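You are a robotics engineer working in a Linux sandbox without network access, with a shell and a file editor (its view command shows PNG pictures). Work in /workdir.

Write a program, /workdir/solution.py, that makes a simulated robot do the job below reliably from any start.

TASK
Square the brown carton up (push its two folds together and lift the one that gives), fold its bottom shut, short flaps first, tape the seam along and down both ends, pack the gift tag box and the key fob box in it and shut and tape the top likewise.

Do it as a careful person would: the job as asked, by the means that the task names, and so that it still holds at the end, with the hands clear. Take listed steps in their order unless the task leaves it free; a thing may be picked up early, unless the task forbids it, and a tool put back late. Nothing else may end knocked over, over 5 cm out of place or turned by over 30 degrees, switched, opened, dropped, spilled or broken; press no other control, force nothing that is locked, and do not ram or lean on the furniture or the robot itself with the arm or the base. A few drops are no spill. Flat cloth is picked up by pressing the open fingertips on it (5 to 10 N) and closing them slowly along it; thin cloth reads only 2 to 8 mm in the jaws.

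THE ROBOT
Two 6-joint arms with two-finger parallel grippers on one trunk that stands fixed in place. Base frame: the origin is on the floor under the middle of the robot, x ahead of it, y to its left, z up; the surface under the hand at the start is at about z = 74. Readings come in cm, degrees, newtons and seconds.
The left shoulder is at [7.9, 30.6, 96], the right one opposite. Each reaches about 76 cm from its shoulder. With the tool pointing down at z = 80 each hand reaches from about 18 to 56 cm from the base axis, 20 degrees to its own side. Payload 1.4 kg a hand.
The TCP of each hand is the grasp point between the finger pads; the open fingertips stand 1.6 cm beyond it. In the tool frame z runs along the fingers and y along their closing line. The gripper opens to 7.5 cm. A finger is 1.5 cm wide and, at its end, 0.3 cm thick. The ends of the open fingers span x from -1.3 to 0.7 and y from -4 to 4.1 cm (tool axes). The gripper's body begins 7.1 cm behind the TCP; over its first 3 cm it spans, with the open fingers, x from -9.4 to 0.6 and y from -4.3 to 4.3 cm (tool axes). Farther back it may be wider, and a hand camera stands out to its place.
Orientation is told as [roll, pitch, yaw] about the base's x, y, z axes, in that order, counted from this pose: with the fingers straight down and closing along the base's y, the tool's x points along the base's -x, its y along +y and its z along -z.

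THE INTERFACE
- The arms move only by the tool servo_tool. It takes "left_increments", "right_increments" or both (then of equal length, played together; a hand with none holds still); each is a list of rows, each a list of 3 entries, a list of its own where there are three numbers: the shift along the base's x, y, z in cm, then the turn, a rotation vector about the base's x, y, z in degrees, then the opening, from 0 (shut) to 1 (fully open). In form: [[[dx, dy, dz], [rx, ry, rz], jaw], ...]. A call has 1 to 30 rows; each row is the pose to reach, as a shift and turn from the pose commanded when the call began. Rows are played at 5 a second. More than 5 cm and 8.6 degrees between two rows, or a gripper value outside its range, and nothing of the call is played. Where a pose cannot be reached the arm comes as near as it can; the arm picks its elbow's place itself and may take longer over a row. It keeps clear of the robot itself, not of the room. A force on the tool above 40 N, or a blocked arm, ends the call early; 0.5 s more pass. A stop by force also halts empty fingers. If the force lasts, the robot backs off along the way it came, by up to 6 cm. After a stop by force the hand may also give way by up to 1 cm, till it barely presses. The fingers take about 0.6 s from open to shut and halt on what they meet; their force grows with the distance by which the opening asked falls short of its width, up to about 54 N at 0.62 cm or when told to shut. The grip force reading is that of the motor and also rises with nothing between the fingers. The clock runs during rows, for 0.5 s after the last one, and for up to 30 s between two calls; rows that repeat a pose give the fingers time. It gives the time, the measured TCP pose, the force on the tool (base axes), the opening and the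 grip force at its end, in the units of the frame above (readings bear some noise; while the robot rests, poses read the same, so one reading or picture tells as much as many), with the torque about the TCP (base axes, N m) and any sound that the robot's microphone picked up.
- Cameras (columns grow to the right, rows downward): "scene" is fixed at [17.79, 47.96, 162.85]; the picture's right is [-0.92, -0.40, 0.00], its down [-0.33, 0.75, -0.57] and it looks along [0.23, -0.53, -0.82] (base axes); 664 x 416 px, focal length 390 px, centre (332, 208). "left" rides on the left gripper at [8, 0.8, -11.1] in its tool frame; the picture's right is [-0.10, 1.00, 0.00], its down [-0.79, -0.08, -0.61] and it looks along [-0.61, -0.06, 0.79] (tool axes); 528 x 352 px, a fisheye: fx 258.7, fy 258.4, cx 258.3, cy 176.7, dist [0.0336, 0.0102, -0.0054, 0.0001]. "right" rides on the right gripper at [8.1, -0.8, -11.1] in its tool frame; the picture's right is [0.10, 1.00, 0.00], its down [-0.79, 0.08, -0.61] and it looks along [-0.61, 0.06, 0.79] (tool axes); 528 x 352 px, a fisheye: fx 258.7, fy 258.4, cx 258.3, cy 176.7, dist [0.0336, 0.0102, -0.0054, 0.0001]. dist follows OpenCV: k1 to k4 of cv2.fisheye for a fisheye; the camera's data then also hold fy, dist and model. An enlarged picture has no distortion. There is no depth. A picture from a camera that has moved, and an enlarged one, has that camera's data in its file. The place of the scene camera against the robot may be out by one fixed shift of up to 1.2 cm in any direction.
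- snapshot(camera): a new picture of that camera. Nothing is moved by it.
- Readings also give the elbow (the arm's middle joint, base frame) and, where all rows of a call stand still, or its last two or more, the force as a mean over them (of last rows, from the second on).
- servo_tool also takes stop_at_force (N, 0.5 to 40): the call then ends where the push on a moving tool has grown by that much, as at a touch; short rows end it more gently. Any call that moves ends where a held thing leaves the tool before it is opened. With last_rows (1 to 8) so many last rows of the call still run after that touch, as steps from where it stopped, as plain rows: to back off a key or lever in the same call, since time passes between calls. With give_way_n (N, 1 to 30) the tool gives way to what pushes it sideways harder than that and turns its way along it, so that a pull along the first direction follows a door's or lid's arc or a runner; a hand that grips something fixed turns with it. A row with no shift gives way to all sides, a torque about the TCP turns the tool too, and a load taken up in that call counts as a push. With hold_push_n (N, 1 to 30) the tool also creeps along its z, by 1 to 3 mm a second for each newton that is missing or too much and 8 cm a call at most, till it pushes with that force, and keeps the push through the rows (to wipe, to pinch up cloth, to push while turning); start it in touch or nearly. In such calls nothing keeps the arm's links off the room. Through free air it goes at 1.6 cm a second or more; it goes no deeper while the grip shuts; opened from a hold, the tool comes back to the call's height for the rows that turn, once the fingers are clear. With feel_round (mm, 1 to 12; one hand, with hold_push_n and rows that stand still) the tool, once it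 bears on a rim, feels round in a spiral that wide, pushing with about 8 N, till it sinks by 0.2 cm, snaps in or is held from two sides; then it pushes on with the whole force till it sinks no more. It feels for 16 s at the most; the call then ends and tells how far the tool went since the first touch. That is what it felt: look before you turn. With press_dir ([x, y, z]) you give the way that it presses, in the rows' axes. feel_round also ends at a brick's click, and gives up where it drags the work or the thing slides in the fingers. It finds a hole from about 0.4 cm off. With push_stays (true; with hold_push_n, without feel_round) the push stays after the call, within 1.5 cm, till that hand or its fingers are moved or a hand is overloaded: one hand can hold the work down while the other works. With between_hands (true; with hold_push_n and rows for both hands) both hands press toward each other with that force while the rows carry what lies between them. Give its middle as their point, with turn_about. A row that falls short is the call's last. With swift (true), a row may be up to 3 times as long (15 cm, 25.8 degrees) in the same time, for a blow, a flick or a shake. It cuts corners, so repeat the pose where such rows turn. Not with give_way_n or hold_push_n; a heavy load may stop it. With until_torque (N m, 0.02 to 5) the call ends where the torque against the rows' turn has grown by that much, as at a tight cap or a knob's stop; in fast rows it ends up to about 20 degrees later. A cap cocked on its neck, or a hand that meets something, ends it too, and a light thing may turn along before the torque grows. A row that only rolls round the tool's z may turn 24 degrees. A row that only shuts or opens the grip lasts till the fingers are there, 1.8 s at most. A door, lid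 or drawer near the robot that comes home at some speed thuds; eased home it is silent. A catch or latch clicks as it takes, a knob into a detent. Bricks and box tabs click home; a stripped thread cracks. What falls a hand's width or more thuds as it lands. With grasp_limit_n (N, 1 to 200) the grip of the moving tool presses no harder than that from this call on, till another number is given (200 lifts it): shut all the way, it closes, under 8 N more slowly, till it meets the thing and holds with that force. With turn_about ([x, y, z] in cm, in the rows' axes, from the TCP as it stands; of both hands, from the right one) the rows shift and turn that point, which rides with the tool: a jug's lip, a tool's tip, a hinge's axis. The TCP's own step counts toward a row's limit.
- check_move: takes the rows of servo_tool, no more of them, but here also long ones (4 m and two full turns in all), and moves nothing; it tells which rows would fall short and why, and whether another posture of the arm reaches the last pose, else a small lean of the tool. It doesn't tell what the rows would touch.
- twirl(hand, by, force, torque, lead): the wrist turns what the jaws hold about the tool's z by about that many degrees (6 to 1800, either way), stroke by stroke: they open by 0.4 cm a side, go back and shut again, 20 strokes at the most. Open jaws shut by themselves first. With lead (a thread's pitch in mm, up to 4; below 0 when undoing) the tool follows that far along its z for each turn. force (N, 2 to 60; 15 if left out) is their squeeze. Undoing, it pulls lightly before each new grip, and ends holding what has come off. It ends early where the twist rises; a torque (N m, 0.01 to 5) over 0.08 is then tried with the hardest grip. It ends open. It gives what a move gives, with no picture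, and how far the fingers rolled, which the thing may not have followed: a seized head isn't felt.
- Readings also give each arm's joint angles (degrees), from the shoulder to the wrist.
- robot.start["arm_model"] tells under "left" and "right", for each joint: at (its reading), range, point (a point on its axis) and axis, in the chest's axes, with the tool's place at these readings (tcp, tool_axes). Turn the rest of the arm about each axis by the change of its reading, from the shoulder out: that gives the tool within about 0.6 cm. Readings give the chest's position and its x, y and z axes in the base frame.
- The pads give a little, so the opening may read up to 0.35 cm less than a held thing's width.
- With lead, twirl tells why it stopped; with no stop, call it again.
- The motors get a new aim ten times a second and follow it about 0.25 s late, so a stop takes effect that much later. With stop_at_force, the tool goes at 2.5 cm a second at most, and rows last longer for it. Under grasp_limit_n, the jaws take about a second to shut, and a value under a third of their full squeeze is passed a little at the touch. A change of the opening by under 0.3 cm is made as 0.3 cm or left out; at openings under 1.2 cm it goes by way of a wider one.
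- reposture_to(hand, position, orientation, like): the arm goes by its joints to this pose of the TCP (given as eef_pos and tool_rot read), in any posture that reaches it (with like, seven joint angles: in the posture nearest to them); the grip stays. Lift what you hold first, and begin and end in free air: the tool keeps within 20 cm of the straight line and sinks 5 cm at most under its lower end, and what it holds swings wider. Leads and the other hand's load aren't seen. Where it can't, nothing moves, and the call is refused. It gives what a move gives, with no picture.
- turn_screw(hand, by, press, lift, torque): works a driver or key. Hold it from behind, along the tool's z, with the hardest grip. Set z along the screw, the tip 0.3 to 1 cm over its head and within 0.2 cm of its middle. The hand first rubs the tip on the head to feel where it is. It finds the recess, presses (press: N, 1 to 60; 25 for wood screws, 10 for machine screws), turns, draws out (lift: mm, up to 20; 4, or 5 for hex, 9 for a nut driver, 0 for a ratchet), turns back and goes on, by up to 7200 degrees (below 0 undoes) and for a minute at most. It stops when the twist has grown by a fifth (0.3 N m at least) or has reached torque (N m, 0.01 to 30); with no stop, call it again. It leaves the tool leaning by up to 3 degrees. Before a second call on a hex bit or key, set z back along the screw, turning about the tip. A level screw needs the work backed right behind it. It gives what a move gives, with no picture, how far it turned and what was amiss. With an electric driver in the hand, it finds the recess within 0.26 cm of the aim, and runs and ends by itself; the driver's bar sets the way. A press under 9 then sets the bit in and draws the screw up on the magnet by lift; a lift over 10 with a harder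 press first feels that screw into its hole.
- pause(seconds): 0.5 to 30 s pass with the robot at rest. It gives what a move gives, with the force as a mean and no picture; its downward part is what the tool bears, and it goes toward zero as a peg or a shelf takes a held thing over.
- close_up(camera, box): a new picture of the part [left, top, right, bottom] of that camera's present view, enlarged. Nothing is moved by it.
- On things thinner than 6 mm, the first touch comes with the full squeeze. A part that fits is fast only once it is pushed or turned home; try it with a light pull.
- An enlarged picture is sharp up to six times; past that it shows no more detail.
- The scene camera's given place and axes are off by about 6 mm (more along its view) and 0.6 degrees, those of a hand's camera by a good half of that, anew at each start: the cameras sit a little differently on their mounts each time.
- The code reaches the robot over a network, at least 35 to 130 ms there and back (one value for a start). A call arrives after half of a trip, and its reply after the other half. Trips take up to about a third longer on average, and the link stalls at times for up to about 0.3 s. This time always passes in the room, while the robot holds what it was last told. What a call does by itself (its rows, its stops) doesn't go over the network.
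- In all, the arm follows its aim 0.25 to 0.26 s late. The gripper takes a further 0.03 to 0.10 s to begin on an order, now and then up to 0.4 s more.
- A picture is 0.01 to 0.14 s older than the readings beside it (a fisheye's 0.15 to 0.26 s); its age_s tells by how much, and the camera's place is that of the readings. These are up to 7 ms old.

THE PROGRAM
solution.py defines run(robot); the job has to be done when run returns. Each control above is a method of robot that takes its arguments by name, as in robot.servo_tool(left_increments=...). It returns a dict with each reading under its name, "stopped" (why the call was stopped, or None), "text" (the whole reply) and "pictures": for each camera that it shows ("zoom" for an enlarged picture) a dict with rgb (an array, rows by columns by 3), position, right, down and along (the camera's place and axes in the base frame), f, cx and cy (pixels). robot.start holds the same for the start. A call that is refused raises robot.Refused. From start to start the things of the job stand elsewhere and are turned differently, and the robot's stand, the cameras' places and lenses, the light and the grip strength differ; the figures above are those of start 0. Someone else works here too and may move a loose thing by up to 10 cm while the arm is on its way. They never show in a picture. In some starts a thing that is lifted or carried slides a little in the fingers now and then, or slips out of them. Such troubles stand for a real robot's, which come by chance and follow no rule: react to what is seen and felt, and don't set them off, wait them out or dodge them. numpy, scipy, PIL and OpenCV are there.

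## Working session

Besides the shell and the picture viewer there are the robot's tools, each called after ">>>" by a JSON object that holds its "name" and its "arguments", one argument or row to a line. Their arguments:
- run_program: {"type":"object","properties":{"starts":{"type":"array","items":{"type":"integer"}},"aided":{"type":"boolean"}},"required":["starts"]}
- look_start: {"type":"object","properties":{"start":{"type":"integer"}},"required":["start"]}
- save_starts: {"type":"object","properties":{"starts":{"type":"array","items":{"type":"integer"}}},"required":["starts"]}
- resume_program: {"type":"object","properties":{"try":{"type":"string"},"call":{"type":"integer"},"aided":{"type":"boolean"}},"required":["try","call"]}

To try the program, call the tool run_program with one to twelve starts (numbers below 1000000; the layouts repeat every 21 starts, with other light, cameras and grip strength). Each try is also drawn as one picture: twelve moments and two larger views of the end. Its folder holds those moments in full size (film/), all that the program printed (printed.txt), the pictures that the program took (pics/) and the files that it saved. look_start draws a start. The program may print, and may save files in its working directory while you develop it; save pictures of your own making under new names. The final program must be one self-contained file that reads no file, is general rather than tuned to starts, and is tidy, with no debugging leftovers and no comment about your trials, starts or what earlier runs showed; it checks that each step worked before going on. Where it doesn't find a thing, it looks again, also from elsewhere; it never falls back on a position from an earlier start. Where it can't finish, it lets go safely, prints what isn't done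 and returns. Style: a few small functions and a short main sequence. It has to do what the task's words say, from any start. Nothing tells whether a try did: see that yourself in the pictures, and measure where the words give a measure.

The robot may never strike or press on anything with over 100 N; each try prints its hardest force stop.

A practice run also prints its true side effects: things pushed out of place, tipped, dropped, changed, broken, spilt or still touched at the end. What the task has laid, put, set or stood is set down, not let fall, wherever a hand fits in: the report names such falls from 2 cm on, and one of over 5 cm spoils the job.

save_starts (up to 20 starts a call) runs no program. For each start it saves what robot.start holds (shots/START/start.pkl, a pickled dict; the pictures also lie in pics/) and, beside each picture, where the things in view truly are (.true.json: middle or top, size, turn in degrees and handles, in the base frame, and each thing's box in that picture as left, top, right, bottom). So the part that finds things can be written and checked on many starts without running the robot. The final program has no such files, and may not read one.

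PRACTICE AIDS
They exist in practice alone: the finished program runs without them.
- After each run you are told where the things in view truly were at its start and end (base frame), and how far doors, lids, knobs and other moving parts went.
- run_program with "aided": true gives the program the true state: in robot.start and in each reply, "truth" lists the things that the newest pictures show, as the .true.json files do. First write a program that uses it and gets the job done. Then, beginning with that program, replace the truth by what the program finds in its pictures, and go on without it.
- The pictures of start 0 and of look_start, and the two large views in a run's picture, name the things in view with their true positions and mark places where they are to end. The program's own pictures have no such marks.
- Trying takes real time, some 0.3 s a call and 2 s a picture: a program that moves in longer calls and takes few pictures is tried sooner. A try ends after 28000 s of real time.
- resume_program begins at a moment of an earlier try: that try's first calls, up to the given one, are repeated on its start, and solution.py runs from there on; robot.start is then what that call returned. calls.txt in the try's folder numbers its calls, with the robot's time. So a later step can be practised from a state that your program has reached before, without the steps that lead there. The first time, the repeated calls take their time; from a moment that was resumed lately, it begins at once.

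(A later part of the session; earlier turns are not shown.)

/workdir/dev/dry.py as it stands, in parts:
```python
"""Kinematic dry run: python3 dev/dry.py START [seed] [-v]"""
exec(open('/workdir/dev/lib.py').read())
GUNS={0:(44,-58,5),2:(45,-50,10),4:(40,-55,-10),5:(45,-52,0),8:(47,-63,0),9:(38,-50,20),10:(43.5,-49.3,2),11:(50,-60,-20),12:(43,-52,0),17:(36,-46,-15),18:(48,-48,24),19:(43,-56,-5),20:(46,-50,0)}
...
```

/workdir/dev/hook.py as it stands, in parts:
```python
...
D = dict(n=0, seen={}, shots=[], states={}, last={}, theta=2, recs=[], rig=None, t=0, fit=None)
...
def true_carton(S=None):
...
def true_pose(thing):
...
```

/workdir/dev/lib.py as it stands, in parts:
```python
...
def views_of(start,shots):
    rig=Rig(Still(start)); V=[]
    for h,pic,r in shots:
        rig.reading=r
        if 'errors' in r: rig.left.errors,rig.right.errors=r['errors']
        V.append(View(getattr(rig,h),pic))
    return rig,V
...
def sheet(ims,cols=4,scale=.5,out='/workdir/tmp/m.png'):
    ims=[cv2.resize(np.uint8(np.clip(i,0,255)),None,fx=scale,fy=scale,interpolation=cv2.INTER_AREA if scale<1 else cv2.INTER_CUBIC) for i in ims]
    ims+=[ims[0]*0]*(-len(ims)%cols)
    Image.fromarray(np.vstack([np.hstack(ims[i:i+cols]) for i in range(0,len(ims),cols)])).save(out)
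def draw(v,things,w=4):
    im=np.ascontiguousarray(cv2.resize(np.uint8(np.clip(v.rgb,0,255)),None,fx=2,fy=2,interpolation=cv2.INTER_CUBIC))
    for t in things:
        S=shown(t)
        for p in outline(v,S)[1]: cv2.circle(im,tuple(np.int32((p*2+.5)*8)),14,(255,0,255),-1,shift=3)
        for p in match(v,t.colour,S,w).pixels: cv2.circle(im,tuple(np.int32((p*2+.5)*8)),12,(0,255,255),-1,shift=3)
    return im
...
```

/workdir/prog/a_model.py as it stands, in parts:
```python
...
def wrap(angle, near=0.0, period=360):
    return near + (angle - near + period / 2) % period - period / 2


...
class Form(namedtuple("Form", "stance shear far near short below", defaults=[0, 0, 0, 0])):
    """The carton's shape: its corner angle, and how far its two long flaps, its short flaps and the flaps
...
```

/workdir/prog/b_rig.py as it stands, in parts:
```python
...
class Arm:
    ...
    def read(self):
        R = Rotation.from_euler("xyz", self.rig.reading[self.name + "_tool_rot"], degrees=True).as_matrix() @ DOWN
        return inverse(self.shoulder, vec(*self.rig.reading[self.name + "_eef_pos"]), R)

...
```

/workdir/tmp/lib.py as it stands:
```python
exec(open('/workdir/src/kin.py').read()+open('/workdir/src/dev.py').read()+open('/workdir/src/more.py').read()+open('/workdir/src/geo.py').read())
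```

```bash
cd /workdir; cat prog/e_carton.py prog/f_main.py
```

```text
# ---------------------------------------------------------------- squaring the carton and turning it over

SQUARING, MIDDLE, CREASING = vec(44.3, -7, -90), vec(42.5, 0, 90), vec(51.5, -19.5, 97.5)
TAPING, STAGING, GUN_REST = vec(45.2, -2.2, 163), vec(42, 26, 0), vec(47, -46, -102)
TUBES = [Form("lying", shear) for shear in (76, 83, 69, 55, 35)]


def slide(rig, goal, spots):
    """Presses on the flat carton, with each arm at its spot along it, and drags it to the goal."""
    def press(arm, pose, lift=0, push=NONE):
        heading = bearing(Frame(start)(spots[arm], 0, 0) - arm.shoulder) + pose[2] - start[2]
        return fingertip(Frame(pose, 1.2 + lift)(spots[arm], 0, 0), aim(heading, 16), .7, push)

    def drag(arm):
        pull = unit(press(arm, goal).p - press(arm, start).p) * 2.2
        return [press(arm, start), press(arm, start, 0, -6 * Z),
                *(press(arm, pose, 0, pull - 6 * Z) for pose in between(start, goal)),
                press(arm, goal, 0, -6 * Z), press(arm, goal), press(arm, goal, 4)]
    start = rig.carton.pose
    rig.travel({arm: press(arm, start, 7) for arm in spots})
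    confirm(rig.carton, spots)
    rig.move({arm: drag(arm) for arm in spots})
    rig.carton.pose = goal


def lay_out(rig):
    """Lays the flat carton straight in the middle."""
    carton = rig.carton
    for _ in tries("lay the carton straight", lambda: near(carton.pose, SQUARING, 1.8, 4), 5):
        with careful(rig):
            if length(carton.pose[:2] - SQUARING[:2]) > 5:
                rig.left.travel(rig.left.home)
                slide(rig, vec(*SQUARING[:2], carton.pose[2]), {rig.right: 0})
            else:
                slide(rig, SQUARING, {rig.left: -13, rig.right: 13})
        find(carton, rig.arms)


def leaning(arm, C, tip, lean=35, push=NONE):
    """Shut fingers that lean outward, with their flat side toward a fold."""
    return fingertip(tip, rot(C.V, -arm.side * lean) @ aim(C.azimuth + 90, 0), 0, push)


def meet_folds(rig, C, height):
    """Sets the left tip on the table at the left fold, and the right one that much higher at the right fold."""
    def beside(arm, gap, z, push=0):
        return leaning(arm, C, C(-arm.side * (HALF_LENGTH + HALF_WIDTH + gap), 0, level[arm] + z), push=-Z * push)
    level = dict.fromkeys(rig.arms, 0.0)
    rig.travel({arm: beside(arm, 1.7, 9) for arm in rig.arms})
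    confirm(rig.carton, rig.arms)
    rig.both(beside, (1.7, 1.5), step=2)
    rig.both(beside, (1.7, 0), (1.7, 0, 5), step=.5)
    wanted = {rig.left: rig.left.tip()[2] + .05, rig.right: rig.right.tip()[2] + height}
    level = {arm: z - TABLE for arm, z in wanted.items()}
    rig.both(beside, (1.7, .4), step=.5)
    for _ in range(4):
        rig.both(beside, (1.1, 0), step=.5, rest=1)
        misses = {arm: z - arm.tip()[2] for arm, z in wanted.items()}
        if max(map(abs, misses.values())) < .05:
            break
        level = {arm: level[arm] + .9 * miss for arm, miss in misses.items()}
    rig.move({rig.left: [beside(rig.left, -.6, 0, 1)], rig.right: [beside(rig.right, -.6, 0)]}, step=.3)


def push_folds(rig, height):
    """Pushes the folds together, lifts the right one and leads it past the upright, as the card springs back."""
    def arc(arm, angle, force, left_lean=35, right_lean=35, radius=15):
        tip = hinge + (C.U * cos(angle) + Z * sin(angle)) * radius
        push = unit(tip - foot) * force
        return leaning(arm, C, foot, left_lean, push - 2 * Z) if arm.side > 0 else leaning(arm, C, tip, right_lean, -push)
    C = Frame(rig.carton.pose)
    meet_folds(rig, C, height)
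    foot, hinge, pace = rig.left.tip(), rig.right.tip() - C.U * 15, {"step": .7, "turn": 4}
    rig.both(arc, (0, 6), (5, 15), **pace)
    rig.both(arc, (5, 22), **pace)
    rig.both(arc, (8, 18), (12, 8, 35, 31), (18, 6, 35, 27), (30, 5, 35, 20), **pace)
    if abs(length(rig.right.tip() - rig.left.tip() + foot - hinge) - 15) > .6:
        rig.both(arc, (15, 4), (0, 2), **pace)
        raise Failed("the fold doesn't give")
    rig.both(arc, (45, 4, 35, 15), (60, 3, 35, 10), (75, 3, 40, 10), (90, 3, 45, 10),
             *((angle, 0, 58, angle / 3 - 20, 14.3) for angle in (90, 100, 110, 120, 130, 137)), **pace)
    rig.both(arc, *((angle, 0, 58, max(10, angle / 3 - 20), 14.3) for angle in range(130, 50, -10)), step=1.2)
    rig.move({rig.left: [leaning(rig.left, C, foot - C.U * 3 + Z * z, 58) for z in (1, 6)],
              rig.right: [arc(rig.right, angle, 0, 58, 10, 16.5) for angle in (55, 50)]}, step=1.5)
    rig.carton.pose, rig.carton.form = vec(*C(-5.7, 0, 0)[:2], C.azimuth), TUBES[0]


def square_up(rig):
    carton = rig.carton
    for attempt in tries("square the carton up", lambda: carton.form.shear > 60):
        check(carton.form == FLAT, "the carton is only half open")
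        lay_out(rig)
        with careful(rig):
            push_folds(rig, (.72, .88, .58, .75)[attempt])
        find(carton, rig.arms, [*TUBES, FLAT])


Quarter = namedtuple("Quarter", "line half below ahead way start end")
# The line between the hands as a pose in the carton's frame, half the width there, how far below and ahead of
# that line the edge is that must clear the table, the way round, and the x at which the turn begins and ends.
QUARTERS = {"lying": Quarter(vec(0, 0, 180), HALF_LENGTH, HALF_WIDTH + CARD, HALF_HEIGHT + FLAP, 1, 45, 42.5),
            "standing": Quarter(vec(0, 0, -90), HALF_WIDTH, 12, HALF_LENGTH + CARD, -1, 46, 46.5),
            "on end": Quarter(vec(-2.2, 0, -90), HALF_WIDTH, HALF_LENGTH + CARD, HALF_HEIGHT + 2.5, -1, 47, 47.5)}


def squeeze_line(carton, quarter):
    return vec(*Frame(carton.pose)(*quarter.line[:2], 0)[:2], wrap(carton.pose[2] + quarter.line[2], 90, 180))


def clamping(arm, quarter, F, pitch, tilt, gap, force):
    """The two fingertips of a hand on a wall, or a gap off it."""
    R, tip = rot(F.U, pitch) @ aim(F.azimuth + 90 + 90 * arm.side, tilt), F(arm.side * (quarter.half + CARD + gap), 0, 0)
    return Goal(tip - R @ vec(-.6, 0, 1.6), R, quarter.half / 13, [(tip, F.U * arm.side * force)])


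def centre(rig, quarter):
    """Takes the carton between both hands and slides it straight in front of the robot."""
    def way(arm, tilt):
        stages = [(start, 4, 0), (start, 1, 0), *((pose, 0, 4) for pose in between(start, end)), (end, 0, 0), (end, 4, 0)]
        return [clamping(arm, quarter, Frame(pose, quarter.below + 1), -13, tilt, *stage) for pose, *stage in stages]
    carton, end = rig.carton, vec(quarter.start, 0, 90)
    start = squeeze_line(carton, quarter)
    tilt = max(range(70, 39, -10), key=lambda tilt: min(2, *(arm.slack(way(arm, tilt)) for arm in rig.arms)))
    rig.travel({arm: way(arm, tilt)[0] for arm in rig.arms})
    confirm(carton, rig.arms)
    rig.move({arm: way(arm, tilt) for arm in rig.arms}, step=.8)
    carton.pose = carton.pose + end - start


def tumble(rig, quarter):
    """Squeezes the carton between both hands and gives it a quarter turn about the line between them."""
    def clamp(arm, twist, share, lift, gap, force):
        height = quarter.below * cos(90 * share) + quarter.ahead * sin(90 * share) + lift
        pitch = twist + quarter.way * (share - .5) * 86
        return clamping(arm, quarter, Frame(start + (end - start) * share, height), pitch, 76.5 - 3 * gap, gap, force)

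    def go(first, last, **pace):
        rig.move({arm: ways[arm][first:last] for arm in rig.arms}, **pace)
    start, end = squeeze_line(rig.carton, quarter), vec(quarter.end, 0, 90)
    stages = [(0, 0, 4, 0), (0, 0, .8, 0), (0, 0, 0, 6), *((share, 1.3, 0, 6) for share in np.linspace(0, 1, 7)),
              (1, -.1, 0, 6), (1, 0, 0, 0), (1, 0, 1, 0), (1, 0, 4, 0)]
    ways = {arm: max(([clamp(arm, twist, *stage) for stage in stages] for twist in range(-38, 0, 5)), key=arm.slack)
            for arm in rig.arms}
    check(all(arm.slack(ways[arm]) >= 0 for arm in rig.arms), "the carton is out of reach for turning")
    rig.travel({arm: way[0] for arm, way in ways.items()})
    confirm(rig.carton, rig.arms)
    go(1, 3, step=.7)
    go(3, 10, step=.8, turn=4)
    go(10, 13, step=.5)
    go(13, 14, step=1.5)


def turn_to(rig, form, azimuth):
    """Gives the carton the quarter turn that leads to a form."""
    carton, before = rig.carton, rig.carton.form
    quarter = QUARTERS[before.stance]
    for _ in tries("turn the carton", lambda: carton.form == form, 6):
        with careful(rig):
            if near(squeeze_line(carton, quarter), vec(quarter.start, 0, 90), 2.5, 4.5):
                tumble(rig, quarter)
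                carton.pose, carton.form = vec(quarter.end, 0, azimuth), form
            else:
                centre(rig, quarter)
        find(carton, rig.arms, list(dict.fromkeys([carton.form, before, form])))


# ---------------------------------------------------------------- folding the flaps

Pinch = namedtuple("Pinch", "side tilt deep")
FAR_END, NEAR_END = Pinch(-1, 74, 2.2), Pinch(1, 74, 2.2)


def seam(carton, pose=None):
    """The frame of the seam: U runs along it, at the height of the long flaps' hinges."""
    return Frame(carton.pose if pose is None else pose, carton.form.solids[0].centre[2] + HALF_HEIGHT)


def fold_of(carton, pinch):
    return carton.form.near if pinch.side > 0 else carton.form.far


def pinching(C, pinch, fold, out=0.0, lift=0.0, jaw=None):
    """The left hand on a long flap, reaching in from its end, or that far out beyond its edge."""
    Q = rot(C.U, pinch.side * fold)
    R = Q @ aim(C.azimuth + 180, pinch.tilt)
    on_flap = vec(HALF_LENGTH - .3 - pinch.deep, pinch.side * CARD / 2, 5 + out)
    return Goal(C(0, pinch.side * HALF_WIDTH, lift) + Q @ C.axes @ on_flap - R @ Z * 1.6, R, jaw)


def take_flap(rig, pinch):
    left, carton, fold = rig.left, rig.carton, fold_of(rig.carton, pinch)
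    left.travel(pinching(seam(carton), pinch, fold, out=5, jaw=.5))
    confirm(carton, [left])
    left.move(*(pinching(seam(carton), pinch, fold, out) for out in (4.5, 0)))
    left.grip(0)
    check(.12 < left.gap() < .6, "the flap isn't in the fingers")


def leave_flap(rig, pinch):
    rig.left.grip(.45)
    rig.left.move(pinching(seam(rig.carton), pinch, fold_of(rig.carton, pinch), out=4.5), step=1.5)


def dragging(carton, pinch, goal):
    poses, fold = between(carton.pose, goal), fold_of(carton, pinch)
    return [pinching(seam(carton, pose), pinch, fold, lift=.4) for pose in poses] + [pinching(seam(carton, goal), pinch, fold)]


def drag_by_flap(rig, pinch, goal):
    rig.left.move(*dragging(rig.carton, pinch, goal), step=1.2, turn=5)
    rig.carton.pose = goal.copy()


def place_carton(rig, goal, distance=1.5, angle=4):
    """Slides the open carton to a pose by one of its long flaps."""
    def ease(pinch):
        goals = dragging(carton, pinch, goal)
        return min(rig.left.slack(goals) / 8, rig.left.room(goals, 0, carton).min() / 2, 1)
    carton = rig.carton
    for _ in tries("put the carton in its place", lambda: near(carton.pose, goal, distance, angle)):
        with careful(rig):
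            rig.right.travel(rig.right.home)
            middles = [Pinch(side, tilt, 8) for tilt in (45, 55) for side in (-1, 1)]
            pinch = max(middles * (carton.form.far == 0) + [NEAR_END, FAR_END], key=ease)
            take_flap(rig, pinch)
            drag_by_flap(rig, pinch, goal)
            leave_flap(rig, pinch)
        find(carton, rig.arms)


def on_short_flap(arm, C, fold, radius, tilt, load=1.0, v=0.0):
    """A fingertip on the short flap of the arm's side, pushing as hard as the crease resists."""
    force = load * ((.14 * fold + 2.7) / radius + (fold > 85)) * (fold > 0)
    out, face = Z * cos(fold) - C.U * arm.side * sin(fold), Z * sin(fold) + C.U * arm.side * cos(fold)
    tip = C(arm.side * HALF_LENGTH, v, -CARD) + out * radius + face * CARD
    return fingertip(tip, aim(C.azimuth - 90 - arm.side * (93 - tilt / 4), tilt), 0, -face * force)


def fold_short_flaps(rig, packed):
    """Bends the short flaps far in, so that they stay flat; over the boxes the right one is only held down."""
    def stages(arm, *steps):
        return [on_short_flap(arm, C, *step, v=2.5 * packed) for step in steps]
    C, held = seam(rig.carton), (95, 5, 32)
    rig.travel({arm: stages(arm, (-35, 9, 55))[0] for arm in rig.arms})
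    confirm(rig.carton, rig.arms)
    flat = [(-20, 6.5, 55), (0, 6, 55), (20, 6, 55), (40, 6, 50), (60, 5.5, 45), (90, 5.5, 32)]
    beyond = [(110, 5.5, 26), (135, 5.5, 20), (150, 6, 15), (167, 6.3, 12)]
    back = [(150, 6, 15, .8), (135, 5.5, 20, .6), (110, 5.5, 26, .3), (95, 5, 32, .3)]
    rig.move({rig.left: stages(rig.left, *flat, *beyond),
              rig.right: stages(rig.right, *flat, *([held] * 4 if packed else beyond))})
    rig.call("pause", seconds=10)
    rig.move({rig.left: stages(rig.left, *back), rig.right: stages(rig.right, *([held] * 4 if packed else back))})
    rig.left.move(*stages(rig.left, (85, 5.5, 32, 0), (40, 7, 35, 0), (-10, 11, 45, 0)), step=1.5)
    rig.carton.form = rig.carton.form._replace(short=98)


def crease(rig, pinch, folds):
    """Rolls the pinched flap about its hinge."""
    rig.left.move(*(pinching(seam(rig.carton), pinch, fold) for fold in folds))
    rig.carton.form = rig.carton.form._replace(**{"near" if pinch.side > 0 else "far": folds[-1]})


def set_crease(rig, pinch):
    """Bends the pinched flap flat, so that it stays leaning in."""
    crease(rig, pinch, (45, 60, 72, 85))
    rig.call("pause", seconds=5)
    crease(rig, pinch, (70, 55, 43))


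def fold_flaps(rig, packed):
    """Folds the short flaps in and creases the long ones, so that they lean in over them."""
    carton = rig.carton
    for _ in tries("fold the short flaps and the far one", lambda: carton.form.short > 80 and carton.form.far > 30):
        place_carton(rig, MIDDLE, 2, 4)
        with careful(rig):
            if carton.form.short < 80 or packed:
                fold_short_flaps(rig, packed)
                find(carton, [rig.left], [carton.form, carton.form._replace(short=40)])
                check(carton.form.short > 80, "a short flap has sprung up")
            take_flap(rig, FAR_END)
            crease(rig, FAR_END, (15, 32))
            back_off(rig.right, 9)
            rig.right.travel(rig.right.home)
            drag_by_flap(rig, FAR_END, CREASING)
            set_crease(rig, FAR_END)
            leave_flap(rig, FAR_END)
        find(carton, rig.arms, [carton.form._replace(far=fold) for fold in (43, 33, 20, 0)])
    for _ in tries("crease the near flap", lambda: carton.form.near > 30):
        with careful(rig):
            rig.right.travel(rig.right.home)
            take_flap(rig, NEAR_END)
            drag_by_flap(rig, NEAR_END, CREASING)
            crease(rig, NEAR_END, (15, 30))
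            set_crease(rig, NEAR_END)
            drag_by_flap(rig, NEAR_END, TAPING)
            leave_flap(rig, NEAR_END)
        find(carton, rig.arms, [carton.form._replace(near=fold) for fold in (43, 33, 20, 0)])


# ---------------------------------------------------------------- taping and packing

WALL, TOP = HALF_LENGTH + 1.45, 1.5  # where the roller's axis is as it runs on an end wall and on the top


def rolling(gun, grasp, C, u, z, slope, push=NONE):
    """The right hand with the gun's roller at a place of the seam, and its handle at a slope toward U."""
    frame = Frame(NONE)
    frame.axes = np.column_stack([-C.U * cos(slope) - Z * sin(slope), Z * cos(slope) - C.U * sin(slope), C.V])
    frame.origin = C(u, 0, z) - frame.axes @ ROLLER
    return holding(gun, grasp, frame, (C(u, 0, z), -push))


def taping_grasp(rig):
    """The grasp on the gun's handle that leaves the arm most play at both ends of the carton."""
    def play(grasp):
        ends = (-WALL - 2.5, -4.6, 87), (-WALL, TOP, 87), (WALL, -5.8, 44, -C.U * 6), (WALL + 2.5, -5.5, 44)
        return rig.right.slack([rolling(rig.gun, grasp, C, *end) for end in ends])
    C = seam(rig.carton)
    return max(((vec(3, 0, 2.4), aim(0, tilt, 180)) for tilt in range(0, 19, 3)), key=play)


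def astride(C, u, z, gap, push=NONE):
    """The left hand with one fingertip on each long flap."""
    return fingertip(C(u, 0, z), aim(C.azimuth + 180, np.interp(z, (1, 9), (20, 36))), gap / OPENING, push)


def backing(C, z, press=0):
    """A left fingertip on the far part of the top, beside the seam."""
    return fingertip(C(-2.5, -4.8, z), aim(-60, 32), 0, -Z * press)


def shut_flaps(rig):
    """Presses both long flaps down with the left hand, which stays on them."""
    carton, C = rig.carton, seam(rig.carton)
    rig.left.travel(astride(C, 2.5, 10, 7.5))
    confirm(carton, [rig.left])
    stages = (5.6, 7.5, 0), (4.5, 6, 4), (3, 4.5, 9), (1.5, 3.5, 14), (.4, 3, 20)
    rig.left.move(*(astride(seam(carton), 1.5, z, gap, -Z * force) for z, gap, force in stages), step=.7)
    check(C.of(rig.left.tip())[2] < 1.2, "the long flaps don't go down")
    carton.form = carton.form._replace(far=90, near=90)


def run_tape(rig):
    """Rolls the tape up the far end, along the seam and down the near end, while the left hand holds the carton."""
    def roll(*stages, step=.5):
        rig.right.move(*(rolling(rig.gun, rig.right.grasp, C, *stage) for stage in stages), step=step)
    C, left, force = seam(rig.carton), rig.left, 5.8
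    rig.right.travel(rolling(rig.gun, rig.right.grasp, C, -WALL - 2.5, -4.6, 87))
    roll((-WALL - .4, -4.6, 87), (-WALL, -4.6, 87, C.U * force))
    roll((-WALL, .2, 87, C.U * force))
    roll((-WALL, .6, 87, C.U * 2), (-WALL + .3, 1.5, 87), (-11.4, 1.8, 87), (-10.6, 1.7, 87), (-10.5, TOP, 87, -Z * force))
    check(C.of(roller(rig))[2] > .6, "the roller hasn't come over the edge")
    roll((-6.5, TOP, 87, -Z * force))
    left.move(astride(C, 2, -.2, 3, -Z * 8), astride(C, 2, -.2, 3), astride(C, 3, 1.5, 3), astride(C, 14, 4, 3))
    left.travel(fingertip(C(12, -22, 10), aim(-60, 35)))
    roll((-3, TOP, 76, -Z * force), (4, TOP, 50, -Z * force), (9.6, TOP, 44, -Z * force))
    left.travel(backing(C, 3))
    left.move(*(backing(C, .3, press) for press in (0, 18)), step=.8)
    roll((9.8, TOP, 44), (11.6, 1.6, 44), (WALL, .8, 44), (WALL + .1, -.3, 44))
    roll((WALL, -.8, 44, -C.U * force), (WALL, -5.8, 44, -C.U * force), (WALL, -5.8, 44))
    roll((WALL + 2.5, -5.5, 44), step=1)
    left.move(*(backing(C, z) for z in (.3, 3)))
    left.travel(left.home)
    roll((WALL + 5, -4, 60), (WALL + 8, -1, 75), (WALL + 8, 4, 75), step=1.2)


def roller(rig):
    (p, R), (place, axes) = rig.right.pose(), rig.right.grasp
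    return p + R @ axes.T @ (ROLLER - place)


def tape_shut(rig):
    """Shuts the long flaps and tapes them; each stretch of tape that sticks is heard coming off the roll."""
    carton, leaning_in, stretches = rig.carton, rig.carton.form, 0
    shut = leaning_in._replace(far=90, near=90)
    for _ in tries("tape the seam", lambda: carton.form == shut and stretches >= 15, 3):
        if carton.form != shut:
            place_carton(rig, TAPING, 2, 6)
        rig.heard.clear()
        with careful(rig):
            shut_flaps(rig)
            find(carton, [rig.right], spans=(4, 4, 14))
            grasp = taping_grasp(rig)
            take(rig.right, rig.gun, grasp)
            rig.right.move(holding(rig.gun, grasp, Frame(rig.gun.pose, 5)))
            run_tape(rig)
            rig.right.travel(holding(rig.gun, grasp, Frame(GUN_REST, 4)))
            put_down(rig.right, GUN_REST)
        stretches = rig.heard.count("rip")
        find(rig.gun, [rig.right])
        find(carton, rig.arms, [shut, leaning_in])


def lower_in(rig, box, grasp, v, way):
    """Lifts the held box over the flaps and sets it in the carton; the way has (u, height, lean, pitch)."""
    def at(u, height, lean, pitch):
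        frame = Frame((*C(u, v, 0)[:2], C.azimuth - 90), height)
        frame.axes = rot(C.V, lean) @ rot(C.U, -pitch) @ frame.axes
        return frame
    left, C = rig.left, Frame(rig.carton.pose)
    frames = [Frame(box.pose, 3), at(20, 12, 0, 6), at(19, 22, 0, 14), at(*way[0])]
    left.move(*(holding(box, grasp, frame) for frame in frames), step=2)
    left.move(*(holding(box, grasp, at(*stage)) for stage in way[1:]), grasping(grasp, at(*way[-1])), step=.8)
    check(abs(left.gap() - box.width) < .6, f"the {box.name} has slipped")
    check(length(left.pose()[0] - grasping(grasp, at(*way[-1])).p) < 1.6, f"the {box.name} doesn't go in")
    left.held = None
    rig.things.remove(box)
    left.grip((box.width + .8) / OPENING)
    left.move(*(grasping(grasp, at(*stage)) for stage in way[-2::-1]), step=1.5)


def pack(rig, box, off_centre, tilt, v, way):
    grasp = Z * (box.height + .1) - X * off_centre, aim(0, tilt)
    for _ in tries(f"pack the {box.name}", lambda: box not in rig.things, 3):
        place_carton(rig, MIDDLE, 2, 5)
        find(box, [rig.left])
        relocate(rig, box, [rig.left], [STAGING])
        box.pose[2] = wrap(box.pose[2], 0, 180)
        with careful(rig):
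            take(rig.left, box, grasp)
            lower_in(rig, box, grasp, v, way)
        find(rig.carton, rig.arms)


# ---------------------------------------------------------------- the job

def find_things(rig):
    """Finds everything roughly from above, calibrates on the flat carton, then finds the rest exactly."""
    things, views = rig.things, [arm.look() for arm in rig.arms]
    rig.things = [Thing("working place", None, Shape([block((30, -75, 0), (70, 35, 8))]), NONE)]
    for arm in rig.arms:
        arm.travel(arm.home)
        views.append(arm.look())
    for thing, spans in ((rig.carton, (12, 24, 42)), (rig.tags, (20, 25, 90)), (rig.fobs, (20, 25, 90))):
        thing.pose = next(rough_poses(thing, thing.form, views, spans))
    check(any(calibrate(rig, 3) > .6 for _ in range(3)), "the carton isn't to be seen")
    find(rig.gun, [rig.right], spans=(16, 18, 42))
    for box in (rig.tags, rig.fobs):
        find(box, [rig.left], spans=(11, 11, 90))
    rig.things, rig.gun.home = things, rig.gun.pose.copy()


def make_room(rig):
    """Sets the boxes and the gun aside and lays the carton in the middle, where both arms calibrate on it."""
    stopovers = [(x, y, azimuth) for x in (50, 44, 56) for y in (12, 6, 18) for azimuth in (0, 30, -30)]
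    relocate(rig, rig.fobs, rig.arms, [vec(59, 31, 0)], stopovers)
    relocate(rig, rig.tags, rig.arms, [vec(59, 21, -12)], stopovers)
    lay_out(rig)
    relocate(rig, rig.gun, [rig.right], [GUN_REST])
    check(any(calibrate(rig, 6) > .7 for _ in range(2)), "the arms can't be calibrated")


def shut_bottom(rig):
    turn_to(rig, Form("standing", 87.4), 90)
    fold_flaps(rig, packed=False)


def pack_boxes(rig):
    turn_to(rig, rig.carton.form._replace(stance="on end"), 180)
    turn_to(rig, Form("standing", 92.6, below=90), 180)
    pack(rig, rig.tags, 3.2, 4, 0, [(-1.5, 22, 15, 10), (-3.5, 13, 10, 3), (-5.5, 7, 12, 0), (-7, 1.3, 12, 0)])
    pack(rig, rig.fobs, 2.8, 0, .6, [(1.5, 22, 15, 10), (.8, 13, 10, 4), (.2, 7, 8, 2), (-.2, .9, 7, 0)])


def shut_top(rig):
    fold_flaps(rig, packed=True)


def tidy_up(rig):
    if hasattr(rig.gun, "home"):
        relocate(rig, rig.gun, [rig.right], [rig.gun.home])
    for arm in rig.arms:
        arm.travel(arm.home)


STEPS = [("finding the things", find_things), ("making room", make_room), ("squaring the carton up", square_up),
         ("folding the bottom shut", shut_bottom), ("taping the bottom", tape_shut), ("packing the boxes", pack_boxes),
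         ("folding the top shut", shut_top), ("taping the top", tape_shut)]


def run(robot):
    rig, left_to_do = Rig(robot), list(STEPS)
    with careful(rig):
        while left_to_do:
            left_to_do[0][1](rig)
            left_to_do.pop(0)
    with careful(rig):
        tidy_up(rig)
    print("Not done: " + ", ".join(name for name, _ in left_to_do) if left_to_do else "Done.")
```

```bash
cd /workdir; cat dev/hook.py dev/lib.py; cat tmp/o.py
```

```text
# ================= dev hook
import sys, pickle, zlib
np.set_printoptions(precision=1, suppress=True, linewidth=200)
D = dict(n=0, seen={}, shots=[], states={}, last={}, theta=2, recs=[], rig=None, t=0, fit=None)
NAMES = {"F": "brown carton", "R": "brown carton right wall", "B": "brown carton back wall", "L": "brown carton left wall"}
for _s, _n in (("F", "front"), ("R", "right"), ("B", "back"), ("L", "left")):
    NAMES[_s + "BF"], NAMES[_s + "TF"] = f"brown carton {_n} bottom flap", f"brown carton {_n} top flap"
def panels(theta, flaps):
    u, w, n = np.eye(3); s = u * cos(theta) + n * sin(theta); L = -11 * u + n * CARD / 2; out = []
    for name, a, e, ln, hh, inward in (("F", L, u, 22, 5.05, n), ("R", L + 22 * u, s, 15, 4.7, np.cross(s, w)), ("B", L + 15 * s, u, 22, 5.05, -n), ("L", L, s, 15, 4.7, -np.cross(s, w))):
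        mid = a + e * ln / 2 - inward * CARD / 2; out.append((name, mid))
        for end, sg in (("B", -1), ("T", 1)):
            f = flaps.get(name + end + "F", 0); out.append((name + end + "F", mid + sg * w * hh + (sg * w * cos(f) + inward * sin(f)) * 3.8))
    return out
def true_carton(S=None):
    S = S or D["seen"]; now = lambda k: S[NAMES[k]]["now"]
    th = [now(k) if k != "B" else 180 - now(k) for k in "LRB" if NAMES[k] in S]
    theta = D["theta"] = th[0] if th else D["theta"]
    flaps = {k: now(k) for k in NAMES if len(k) == 3 and NAMES[k] in S}
    B = panels(theta, flaps); mid = np.mean([b[1] for b in B if len(b[0]) == 1], 0)
    M = np.array([b[1] - mid for b in B if NAMES[b[0]] in S]); P = np.array([S[NAMES[b[0]]]["centre"] for b in B if NAMES[b[0]] in S])
    if len(P) < 3: return None
    A = Rotation.align_vectors(P - P.mean(0), M - M.mean(0))[0].as_matrix()
    return P.mean(0) - A @ M.mean(0), A, theta, flaps
def true_pose(thing):
    S = D["seen"]
    if thing.colour == "brown":
        t = true_carton()
        if t is None: return None, ""
        c, A, th, fl = t; up = np.abs(A[2]).argmax()
        return vec(*c[:2], bearing(A[:, 1 if up == 0 else 0])), f"z{c[2]:.1f} tilt{np.degrees(np.arccos(min(1,abs(A[2, up])))):.0f} th{th:.0f} " + " ".join(f"{k[:2]}{v:.0f}" for k, v in fl.items() if abs(v) > 3)
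    t = S.get({"tape gun": "blue tape gun"}.get(thing.name, thing.name))
    if t is None: return None, ""
    return (vec(*t["handles"][0][:2], t["yaw"]), "") if thing.colour == "blue" else (vec(*t["centre"][:2], t["yaw"] + 90), f"z{t['centre'][2]:.1f}")
def where(k=2):
    f, N = sys._getframe(1), []
    while f:
        if f.f_code.co_name[0] not in "<_" and f.f_code.co_name not in ("call", "play", "move", "both", "roll", "run", "go", "where", "log", "recognise", "tell"): N.append(f.f_code.co_name)
        if f.f_code.co_name == "run": break
        f = f.f_back
    return "<".join(N[:k])
def log(*a): print(f"[{D['n']} {D['t']:.0f}s]", *a)
def tell(thing, tag=""):
    p, info = true_pose(thing)
    if p is None: return log(tag, thing.name, thing.pose, "no truth")
    e = thing.pose - p; e[2] = wrap(e[2], period=180)
    log(tag, thing.name.split()[1], thing.pose, "err", e, info)
def state(rig):
    return dict(arms=[(a.errors, a.order, a.give, a.jaw, a.mount, a.held and a.held.name, a.grasp) for a in rig.arms], n=D["n"], extra={k: v for k, v in vars(rig).items() if isinstance(v, (int, float, np.ndarray, bool))},
                things={t.name: (t.pose.copy(), tuple(t.form) if isinstance(t.form, Form) else None, t in rig.things, getattr(t, "home", None)) for t in (rig.carton, rig.tags, rig.fobs, rig.gun)})
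def restore(rig, S):
    T = {t.name: t for t in rig.things}; D["n"] = S["n"]; vars(rig).update(S.get("extra", {}))
    for a, s in zip(rig.arms, S["arms"]): a.errors, a.order, a.give, a.jaw, a.mount, held, a.grasp = s; a.held = T.get(held)
    for name, (pose, form, there, home) in S["things"].items():
        t = T[name]; t.pose = pose; t.home = home
        if form: t.form = Form(*form)
        if not there: rig.things.remove(t)
class _Robot:
    def __init__(s, r): s.r, s.start, s.Refused = r, r.start, r.Refused
    def __getattr__(s, name):
        def _f(**k):
            rig = D["rig"]
            if rig: D["states"][D["n"]] = pickle.dumps(state(rig))
            D["n"] += 1
            try: r = getattr(s.r, name)(**k)
            except s.Refused as e: log("REFUSED", where(), e); raise
            D["t"] = r.get("t", D["t"])
            if r.get("truth"): D["seen"] = {t["name"]: t for t in r["truth"]}
            if r.get("stopped"): log("STOP", where(), r["stopped"])
            for l in r["text"].splitlines():
                if l.startswith("heard:") or "out of reach" in l: log(where(), l[:150])
            if rig:
                for t in (rig.tags, rig.fobs, rig.gun):
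                    p = true_pose(t)[0]
                    if p is not None:
                        if t.name in D["last"] and length(p[:2] - D["last"][t.name][:2]) > 1.5 and t not in (rig.left.held, rig.right.held): log("MOVED", t.name, D["last"][t.name], p, where())
                        D["last"][t.name] = p
            if name == "snapshot" and k["camera"] != "scene":
                D["shots"].append((k["camera"], r["pictures"][k["camera"]], {**{a: b for a, b in rig.reading.items() if a not in ("pictures", "truth")}, "errors": (rig.left.errors.copy(), rig.right.errors.copy()), "seen": D["seen"], "n": D["n"]}))
            return r
        return _f
_look, _recognise, _best_fit, _calibrate, _run, _move = Arm.look, recognise, best_fit, calibrate, run, Rig.move
def look(arm):
    v = _look(arm); v.index = len(D["shots"]) - 1; return v
Arm.look = look
def best_fit(*a):
    f = _best_fit(*a); D["fit"].append(f); return f
def recognise(thing, views, forms=(), *a, **k):
    D["fit"] = []; before = thing.pose.copy(); D["recs"].append((D["n"], thing.name, before, [tuple(f) for f in forms or [thing.form] if isinstance(f, Form)], [v.index for v in views], a, k, where()))
    ok = _recognise(thing, views, forms, *a, **k); f = next((f for f in D["fit"] if f.form is thing.form), D["fit"][0])
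    tell(thing, f"{'' if ok else 'NOT FOUND '}{where()} #{len(D['recs']) - 1} {f.count}/{f.share:.2f} d{length((thing.pose - before)[:2]):.1f} " + (",".join(str(x)[:4] for x in thing.form) if len(forms) > 1 else ""))
    return ok
def calibrate(rig, count):
    s = _calibrate(rig, count); tell(rig.carton, f"calib {s:.2f} L{rig.left.errors[:9]} R{rig.right.errors[:9]}"); return s
def move(rig, ways, *a, **k):
    _move(rig, ways, *a, **k); w = where(1)
    if any(x in w for x in VERBOSE):
        t = true_pose(rig.carton)
        log(" ", w, *[f"{arm.name[0]} miss{arm.pose()[0] - g[-1].p}" for arm, g in ways.items()], t[0], t[1])
Rig.move = move
VERBOSE = ("slide", "push_folds", "tumble", "centre", "short", "crease", "drag", "shut_flaps", "run_tape", "lower_in")
RESUME, ONLY = None, None
class _Rig(Rig):
    def __init__(s, robot):
        if RESUME and not robot.start.get("pictures", {}).keys() >= {"left", "right"}:
            robot.start = {**robot.start, "pictures": {h: dict(position=NONE, right=X, down=Y, along=Z) for h in ("left", "right")}}
        super().__init__(robot); D["rig"] = s
        if RESUME: restore(s, pickle.loads(RESUME))
Rig = _Rig
def run(robot):
    r = _Robot(robot); D["seen"] = {t["name"]: t for t in robot.start.get("truth", [])}
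    if ONLY: STEPS[:] = ONLY
    STEPS[:] = [(n, (lambda rig, n=n, f=f: (log("=====", n), f(rig)))) for n, f in STEPS]
    try: _run(r)
    finally:
        pickle.dump((robot.start, D["shots"], D["seen"], D["recs"]), open("data.pkl", "wb")); pickle.dump(D["states"], open("states.pkl", "wb"))
import sys,runpy,os,time,pickle,glob,json; sys.path.insert(0,'/workdir/dev'); from mock import *
os.chdir('/workdir/tmp')
for _f in sorted(glob.glob('/workdir/prog/*.py')): exec(compile(open(_f).read(),_f,'exec'))
from PIL import Image
np.set_printoptions(precision=2,suppress=True,linewidth=170)
class Still:
    def __init__(s,start): s.start=start
def views_of(start,shots):
    rig=Rig(Still(start)); V=[]
    for h,pic,r in shots:
        rig.reading=r
        if 'errors' in r: rig.left.errors,rig.right.errors=r['errors']
        V.append(View(getattr(rig,h),pic))
    return rig,V
def run_views(run):
    st,shots,T=pickle.load(open(f'/workdir/runs/{run}/data.pkl','rb'))[:3]
    return (*views_of(st,shots),T)
def sheet(ims,cols=4,scale=.5,out='/workdir/tmp/m.png'):
    ims=[cv2.resize(np.uint8(np.clip(i,0,255)),None,fx=scale,fy=scale,interpolation=cv2.INTER_AREA if scale<1 else cv2.INTER_CUBIC) for i in ims]
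    ims+=[ims[0]*0]*(-len(ims)%cols)
    Image.fromarray(np.vstack([np.hstack(ims[i:i+cols]) for i in range(0,len(ims),cols)])).save(out)
def draw(v,things,w=4):
    im=np.ascontiguousarray(cv2.resize(np.uint8(np.clip(v.rgb,0,255)),None,fx=2,fy=2,interpolation=cv2.INTER_CUBIC))
    for t in things:
        S=shown(t)
        for p in outline(v,S)[1]: cv2.circle(im,tuple(np.int32((p*2+.5)*8)),14,(255,0,255),-1,shift=3)
        for p in match(v,t.colour,S,w).pixels: cv2.circle(im,tuple(np.int32((p*2+.5)*8)),12,(0,255,255),-1,shift=3)
    return im
def flat(pose): return Thing('carton','brown',FLAT,pose)
def true_flat(T):
    c=T['brown carton']; return vec(*(vec(*c['centre'])+rot(Z,c['yaw'])@X*7.5)[:2],c['yaw'])
def true_box(T,n): return vec(*T[n]['centre'][:2],T[n]['yaw']+90)
def true_gun(T): g=T['blue tape gun']; return vec(*g['handles'][0][:2],g['yaw'])
ONLY = STEPS[:5]
```

```bash
cd /workdir; cut -c1-210 runs/088_start13/printed.txt | head -90
```

```text
[0 0s] ===== finding the things
[35 42s] calib 0.93 L[ 0.6  1.2 -0.2  1.9  2.6  1.4 -0.  -0.2  0. ] R[-0.8  0.  -0.3  0.6 -1.1  1.3  0.   0.2 -0.5] carton [ 45.2 -19.5 -90.7] err [-0.1 -0.1 -0.6] z74.6 tilt0 th2 
[38 47s] find<find_things #0 56/0.84 d10.2  gun [ 49.8 -45.3 -21. ] err [-0.3 -0.4  1. ] 
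[41 50s] find<find_things #1 42/0.78 d0.9  tag [62.3  8.5 21.2] err [-0.2  0.1  0.2] z77.7
[44 54s] find<find_things #2 74/1.00 d3.3  fob [ 48.   21.4 134. ] err [-0.1 -0.1 -1. ] z77.0
[44 54s] ===== making room
[49 63s] confirm<take #3 71/0.99 d0.3  fob [ 48.2  21.6 134. ] err [ 0.1  0.1 -1. ] z77.0
[57 78s] relocate<make_room #4 23/0.70 d9.9  fob [ 49.1  31.3 179.3] err [-10.2  -0.   -0.7] z77.0
[62 87s] confirm<take #5 33/0.52 d9.6  fob [ 58.7  31.3 179.6] err [-0.6  0.  -0.4] z77.0
Trouble: the key fob box has been moved
[67 92s] find<relocate #6 38/0.54 d0.2  fob [ 58.8  31.1 179.4] err [-0.5 -0.2 -0.6] z77.0
[72 101s] NOT FOUND confirm<take #7 29/0.46 d0.0  tag [62.3  8.5 21.2] err [-0.2  0.1  0.2] z77.7
Trouble: the gift tag box has been moved
[77 107s] find<relocate #8 76/0.89 d0.5  tag [62.   8.1 20.9] err [-0.5 -0.3 -0.1] z77.7
[82 116s] confirm<take #9 52/0.71 d0.1  tag [61.9  8.1 21.2] err [-0.6 -0.3  0.2] z77.7
[90 131s] NOT FOUND relocate<make_room #10 17/0.31 d0.0  tag [ 59.  21. -12.] err [-0.3 -0.3  0. ] z77.7
[93 133s] NOT FOUND find<relocate #11 29/0.40 d0.0  tag [ 59.  21. -12.] err [-0.3 -0.3  0. ] z77.7
[96 138s] find<relocate #12 105/0.68 d0.1  tag [ 58.9  21.  -16.7] err [-0.4 -0.3 -4.7] z77.7
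[100 146s] confirm<slide #13 144/0.95 d0.3  carton [ 45.3 -19.2 -90.4] err [-0.   0.2 -0.3] z74.6 tilt0 th2 
[102 155s]   slide r miss[-0.2 -0.3 -0.3] [ 44.5  -9.8 -91.6] z74.6 tilt0 th2 
[108 161s] find<lay_out #14 246/0.94 d2.6  carton [ 44.5  -9.6 -92.1] err [ 0.   0.2 -0.5] z74.6 tilt0 th2 
[114 167s] confirm<slide #15 264/0.93 d0.3  carton [ 44.3  -9.8 -92.4] err [-0.2  0.  -0.7] z74.6 tilt0 th2 
[115 173s]   slide l miss[-0.3  0.1 -0.2] r miss[-0.1 -0.2 -0.3] [ 44.2  -7.6 -88.8] z74.6 tilt0 th2 
[121 181s] find<lay_out #16 215/0.84 d0.9  carton [ 44.1  -7.9 -89.6] err [-0.1 -0.3 -0.8] z74.6 tilt0 th2 
[126 190s] confirm<take #17 79/0.95 d0.7  gun [ 49.3 -44.8 -22.7] err [-0.8  0.1 -0.7] 
[134 206s] relocate<make_room #18 74/0.95 d0.1  gun [  46.9  -45.9 -101.1] err [-0.1  0.5 -0.1] 
[178 281s] calib 0.92 L[ 0.9  0.5  0.6  1.3  2.8  2.   0.   0.1 -0.2] R[-0.4  0.6 -0.7  0.7 -0.8  2.2 -0.  -0.1  0. ] carton [ 44.2  -7.8 -89.8] err [-0.  -0.2 -1. ] z74.6 tilt0 th2 
[178 281s] ===== squaring the carton up
[184 291s] confirm<meet_folds #19 181/0.75 d0.2  carton [ 44.   -7.7 -89.5] err [-0.1 -0.1 -0.7] z74.6 tilt0 th2 
[193 305s]   push_folds l miss[ 0.  -0.4  0.2] r miss[-0.3  0.4 -0.1] [ 44.1  -7.4 -89.5] z75.2 tilt2 th2 
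[194 307s]   push_folds l miss[-0.2 -0.5  0.2] r miss[-0.2  0.7  0.1] [ 44.1  -7.3 -89.5] z75.2 tilt0 th6 
[195 311s]   push_folds l miss[-0.1 -0.1  0. ] r miss[ 0.1 -0.8 -0.2] [ 44.2  -6.9 -89.3] z78.1 tilt7 th11 
[197 321s]   push_folds l miss[0.5 0.  0.1] r miss[-0.1 -1.4  1.5] [ 44.3   3.9 -91.9] z80.6 tilt3 th135 LT4
[198 326s]   push_folds l miss[0.5 0.  0.1] r miss[-0.5 -0.1  0.9] [ 44.1  -4.  -91.7] z81.2 tilt0 th66 
[199 328s]   push_folds l miss[-0.2  0.  -0. ] r miss[-0.   0.1 -0. ] [ 44.1  -4.1 -91.8] z81.2 tilt0 th65 
[205 335s] find<square_up #20 277/0.86 d2.8 lyin,69,0,0,0,0 carton [ 44.   -4.9 -92.7] err [-0.  -0.8 -0.9] z81.2 tilt0 th65 
[205 335s] ===== folding the bottom shut
[211 347s] NOT FOUND confirm<centre #21 166/0.47 d0.0  carton [ 44.   -4.9 -92.7] err [-0.  -0.8 -0.9] z81.2 tilt0 th65 
Trouble: the brown carton has been moved
[219 358s] NOT FOUND find<turn_to #22 144/0.46 d0.0 lyin,69,0,0,0,0 carton [ 44.   -4.9 -92.7] err [-0.  -0.8 -0.9] z81.2 tilt0 th65 
[225 369s] find<turn_to #23 388/0.57 d0.2 lyin,69,0,0,0,0 carton [ 44.   -5.1 -94.3] err [-0.  -1.  -2.5] z81.2 tilt0 th65 
[231 382s] NOT FOUND confirm<centre #24 164/0.47 d0.0  carton [ 44.   -5.1 -94.3] err [-0.  -1.  -2.5] z81.2 tilt0 th65 
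Trouble: the brown carton has been moved
[239 392s] NOT FOUND find<turn_to #25 136/0.40 d0.0 lyin,69,0,0,0,0 carton [ 44.   -5.1 -94.3] err [-0.  -1.  -2.5] z81.2 tilt0 th65 
[245 403s] find<turn_to #26 400/0.58 d0.1 lyin,69,0,0,0,0 carton [ 44.   -5.  -94.2] err [-0.  -1.  -2.3] z81.2 tilt0 th65 
[251 417s] NOT FOUND confirm<centre #27 167/0.47 d0.0  carton [ 44.   -5.  -94.2] err [-0.  -1.  -2.3] z81.2 tilt0 th65 
Trouble: the brown carton has been moved
[259 428s] NOT FOUND find<turn_to #28 136/0.40 d0.0 lyin,69,0,0,0,0 carton [ 44.   -5.  -94.2] err [-0.  -1.  -2.3] z81.2 tilt0 th65 
[265 439s] NOT FOUND find<turn_to #29 314/0.48 d0.0 lyin,69,0,0,0,0 carton [ 44.   -5.  -94.2] err [-0.  -1.  -2.3] z81.2 tilt0 th65 
[271 448s] find<turn_to #30 360/0.63 d0.3 lyin,69,0,0,0,0 carton [ 44.2  -4.7 -92.3] err [ 0.1 -0.7 -0.5] z81.2 tilt0 th65 
[277 463s] confirm<centre #31 189/0.53 d0.7  carton [ 44.   -4.1 -93. ] err [-0.  -0.  -1.2] z81.2 tilt0 th65 
[278 469s]   centre l miss[-0.1  0.1 -0. ] r miss[-0.1  0.1  0.1] [ 45.4   0.7 -84.6] z81.3 tilt0 th68 
[284 477s] find<turn_to #32 200/0.62 d0.7 lyin,69,0,0,0,0 carton [ 45.6   0.7 -86.3] err [ 0.2 -0.1 -1.8] z81.3 tilt0 th68 
[290 487s] NOT FOUND confirm<tumble #33 128/0.47 d0.0  carton [ 45.6   0.7 -86.3] err [ 0.2 -0.1 -1.8] z81.3 tilt0 th68 
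Trouble: the brown carton has been moved
[298 498s] find<turn_to #34 186/0.60 d0.1 lyin,69,0,0,0,0 carton [ 45.6   0.8 -86.2] err [ 0.2  0.1 -1.6] z81.3 tilt0 th68 
[304 509s] NOT FOUND confirm<tumble #35 124/0.42 d0.0  carton [ 45.6   0.8 -86.2] err [ 0.2  0.1 -1.6] z81.3 tilt0 th68 
Trouble: the brown carton has been moved
[312 520s] find<turn_to #36 181/0.58 d0.0 lyin,69,0,0,0,0 carton [ 45.6   0.8 -86.3] err [ 0.2  0.1 -1.7] z81.3 tilt0 th68 
Trouble: it didn't work to turn the carton
[319 534s] confirm<take #37 84/0.97 d0.9  gun [  46.9  -46.8 -101.6] err [-0.1 -0.4 -0.6] 
[327 551s] relocate<tidy_up #38 74/0.95 d0.3  gun [ 49.5 -45.2 -21.2] err [-0.3 -0.2 -1.2] 
Not done: folding the bottom shut, taping the bottom
```

```bash
cd /workdir; cat > dev/recs.py <<'E'
exec(open('/workdir/dev/lib.py').read())
_h=open('/workdir/dev/hook.py').read()
exec(_h[:_h.index('def where')])
def load(run):
    st,shots,T,recs=pickle.load(open(f'/workdir/runs/{run}/data.pkl','rb'))
    return st,shots,recs
class Rec:
    def __init__(s,data,i):
        st,shots,recs=data
        s.n,name,s.before,forms,idx,s.a,s.k,s.where=recs[i][:8]
        s.rig,s.views=views_of(st,[shots[j] for j in idx])
        s.thing=next(t for t in s.rig.things if t.name==name); s.thing.pose=s.before.copy()
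        s.forms=[Form(*f) for f in forms]
        if s.forms: s.thing.form=s.forms[0]
        D['seen']={}
        for j in range(max(0,idx[-1]-3),idx[-1]+1): D['seen'].update(shots[j][2]['seen'])
        s.true,s.info=true_pose(s.thing)
        s.tc=true_carton() if name=='brown carton' else None
        if s.true is not None: s.true[2]=wrap(s.true[2],s.before[2],180 if name!='tape gun' else 360)
E
cat > tmp/v1.py <<'E'
exec(open('/workdir/dev/recs.py').read())
d=load('088_start13'); ims=[]
for i in (4,5,7,10,11,9):
    r=Rec(d,i); r.thing.pose=r.true
    ims.append(draw(r.views[-1],[r.thing]))
sheet(ims,2,.6)
E
python3 tmp/v1.py
```

```text
(no output)
```

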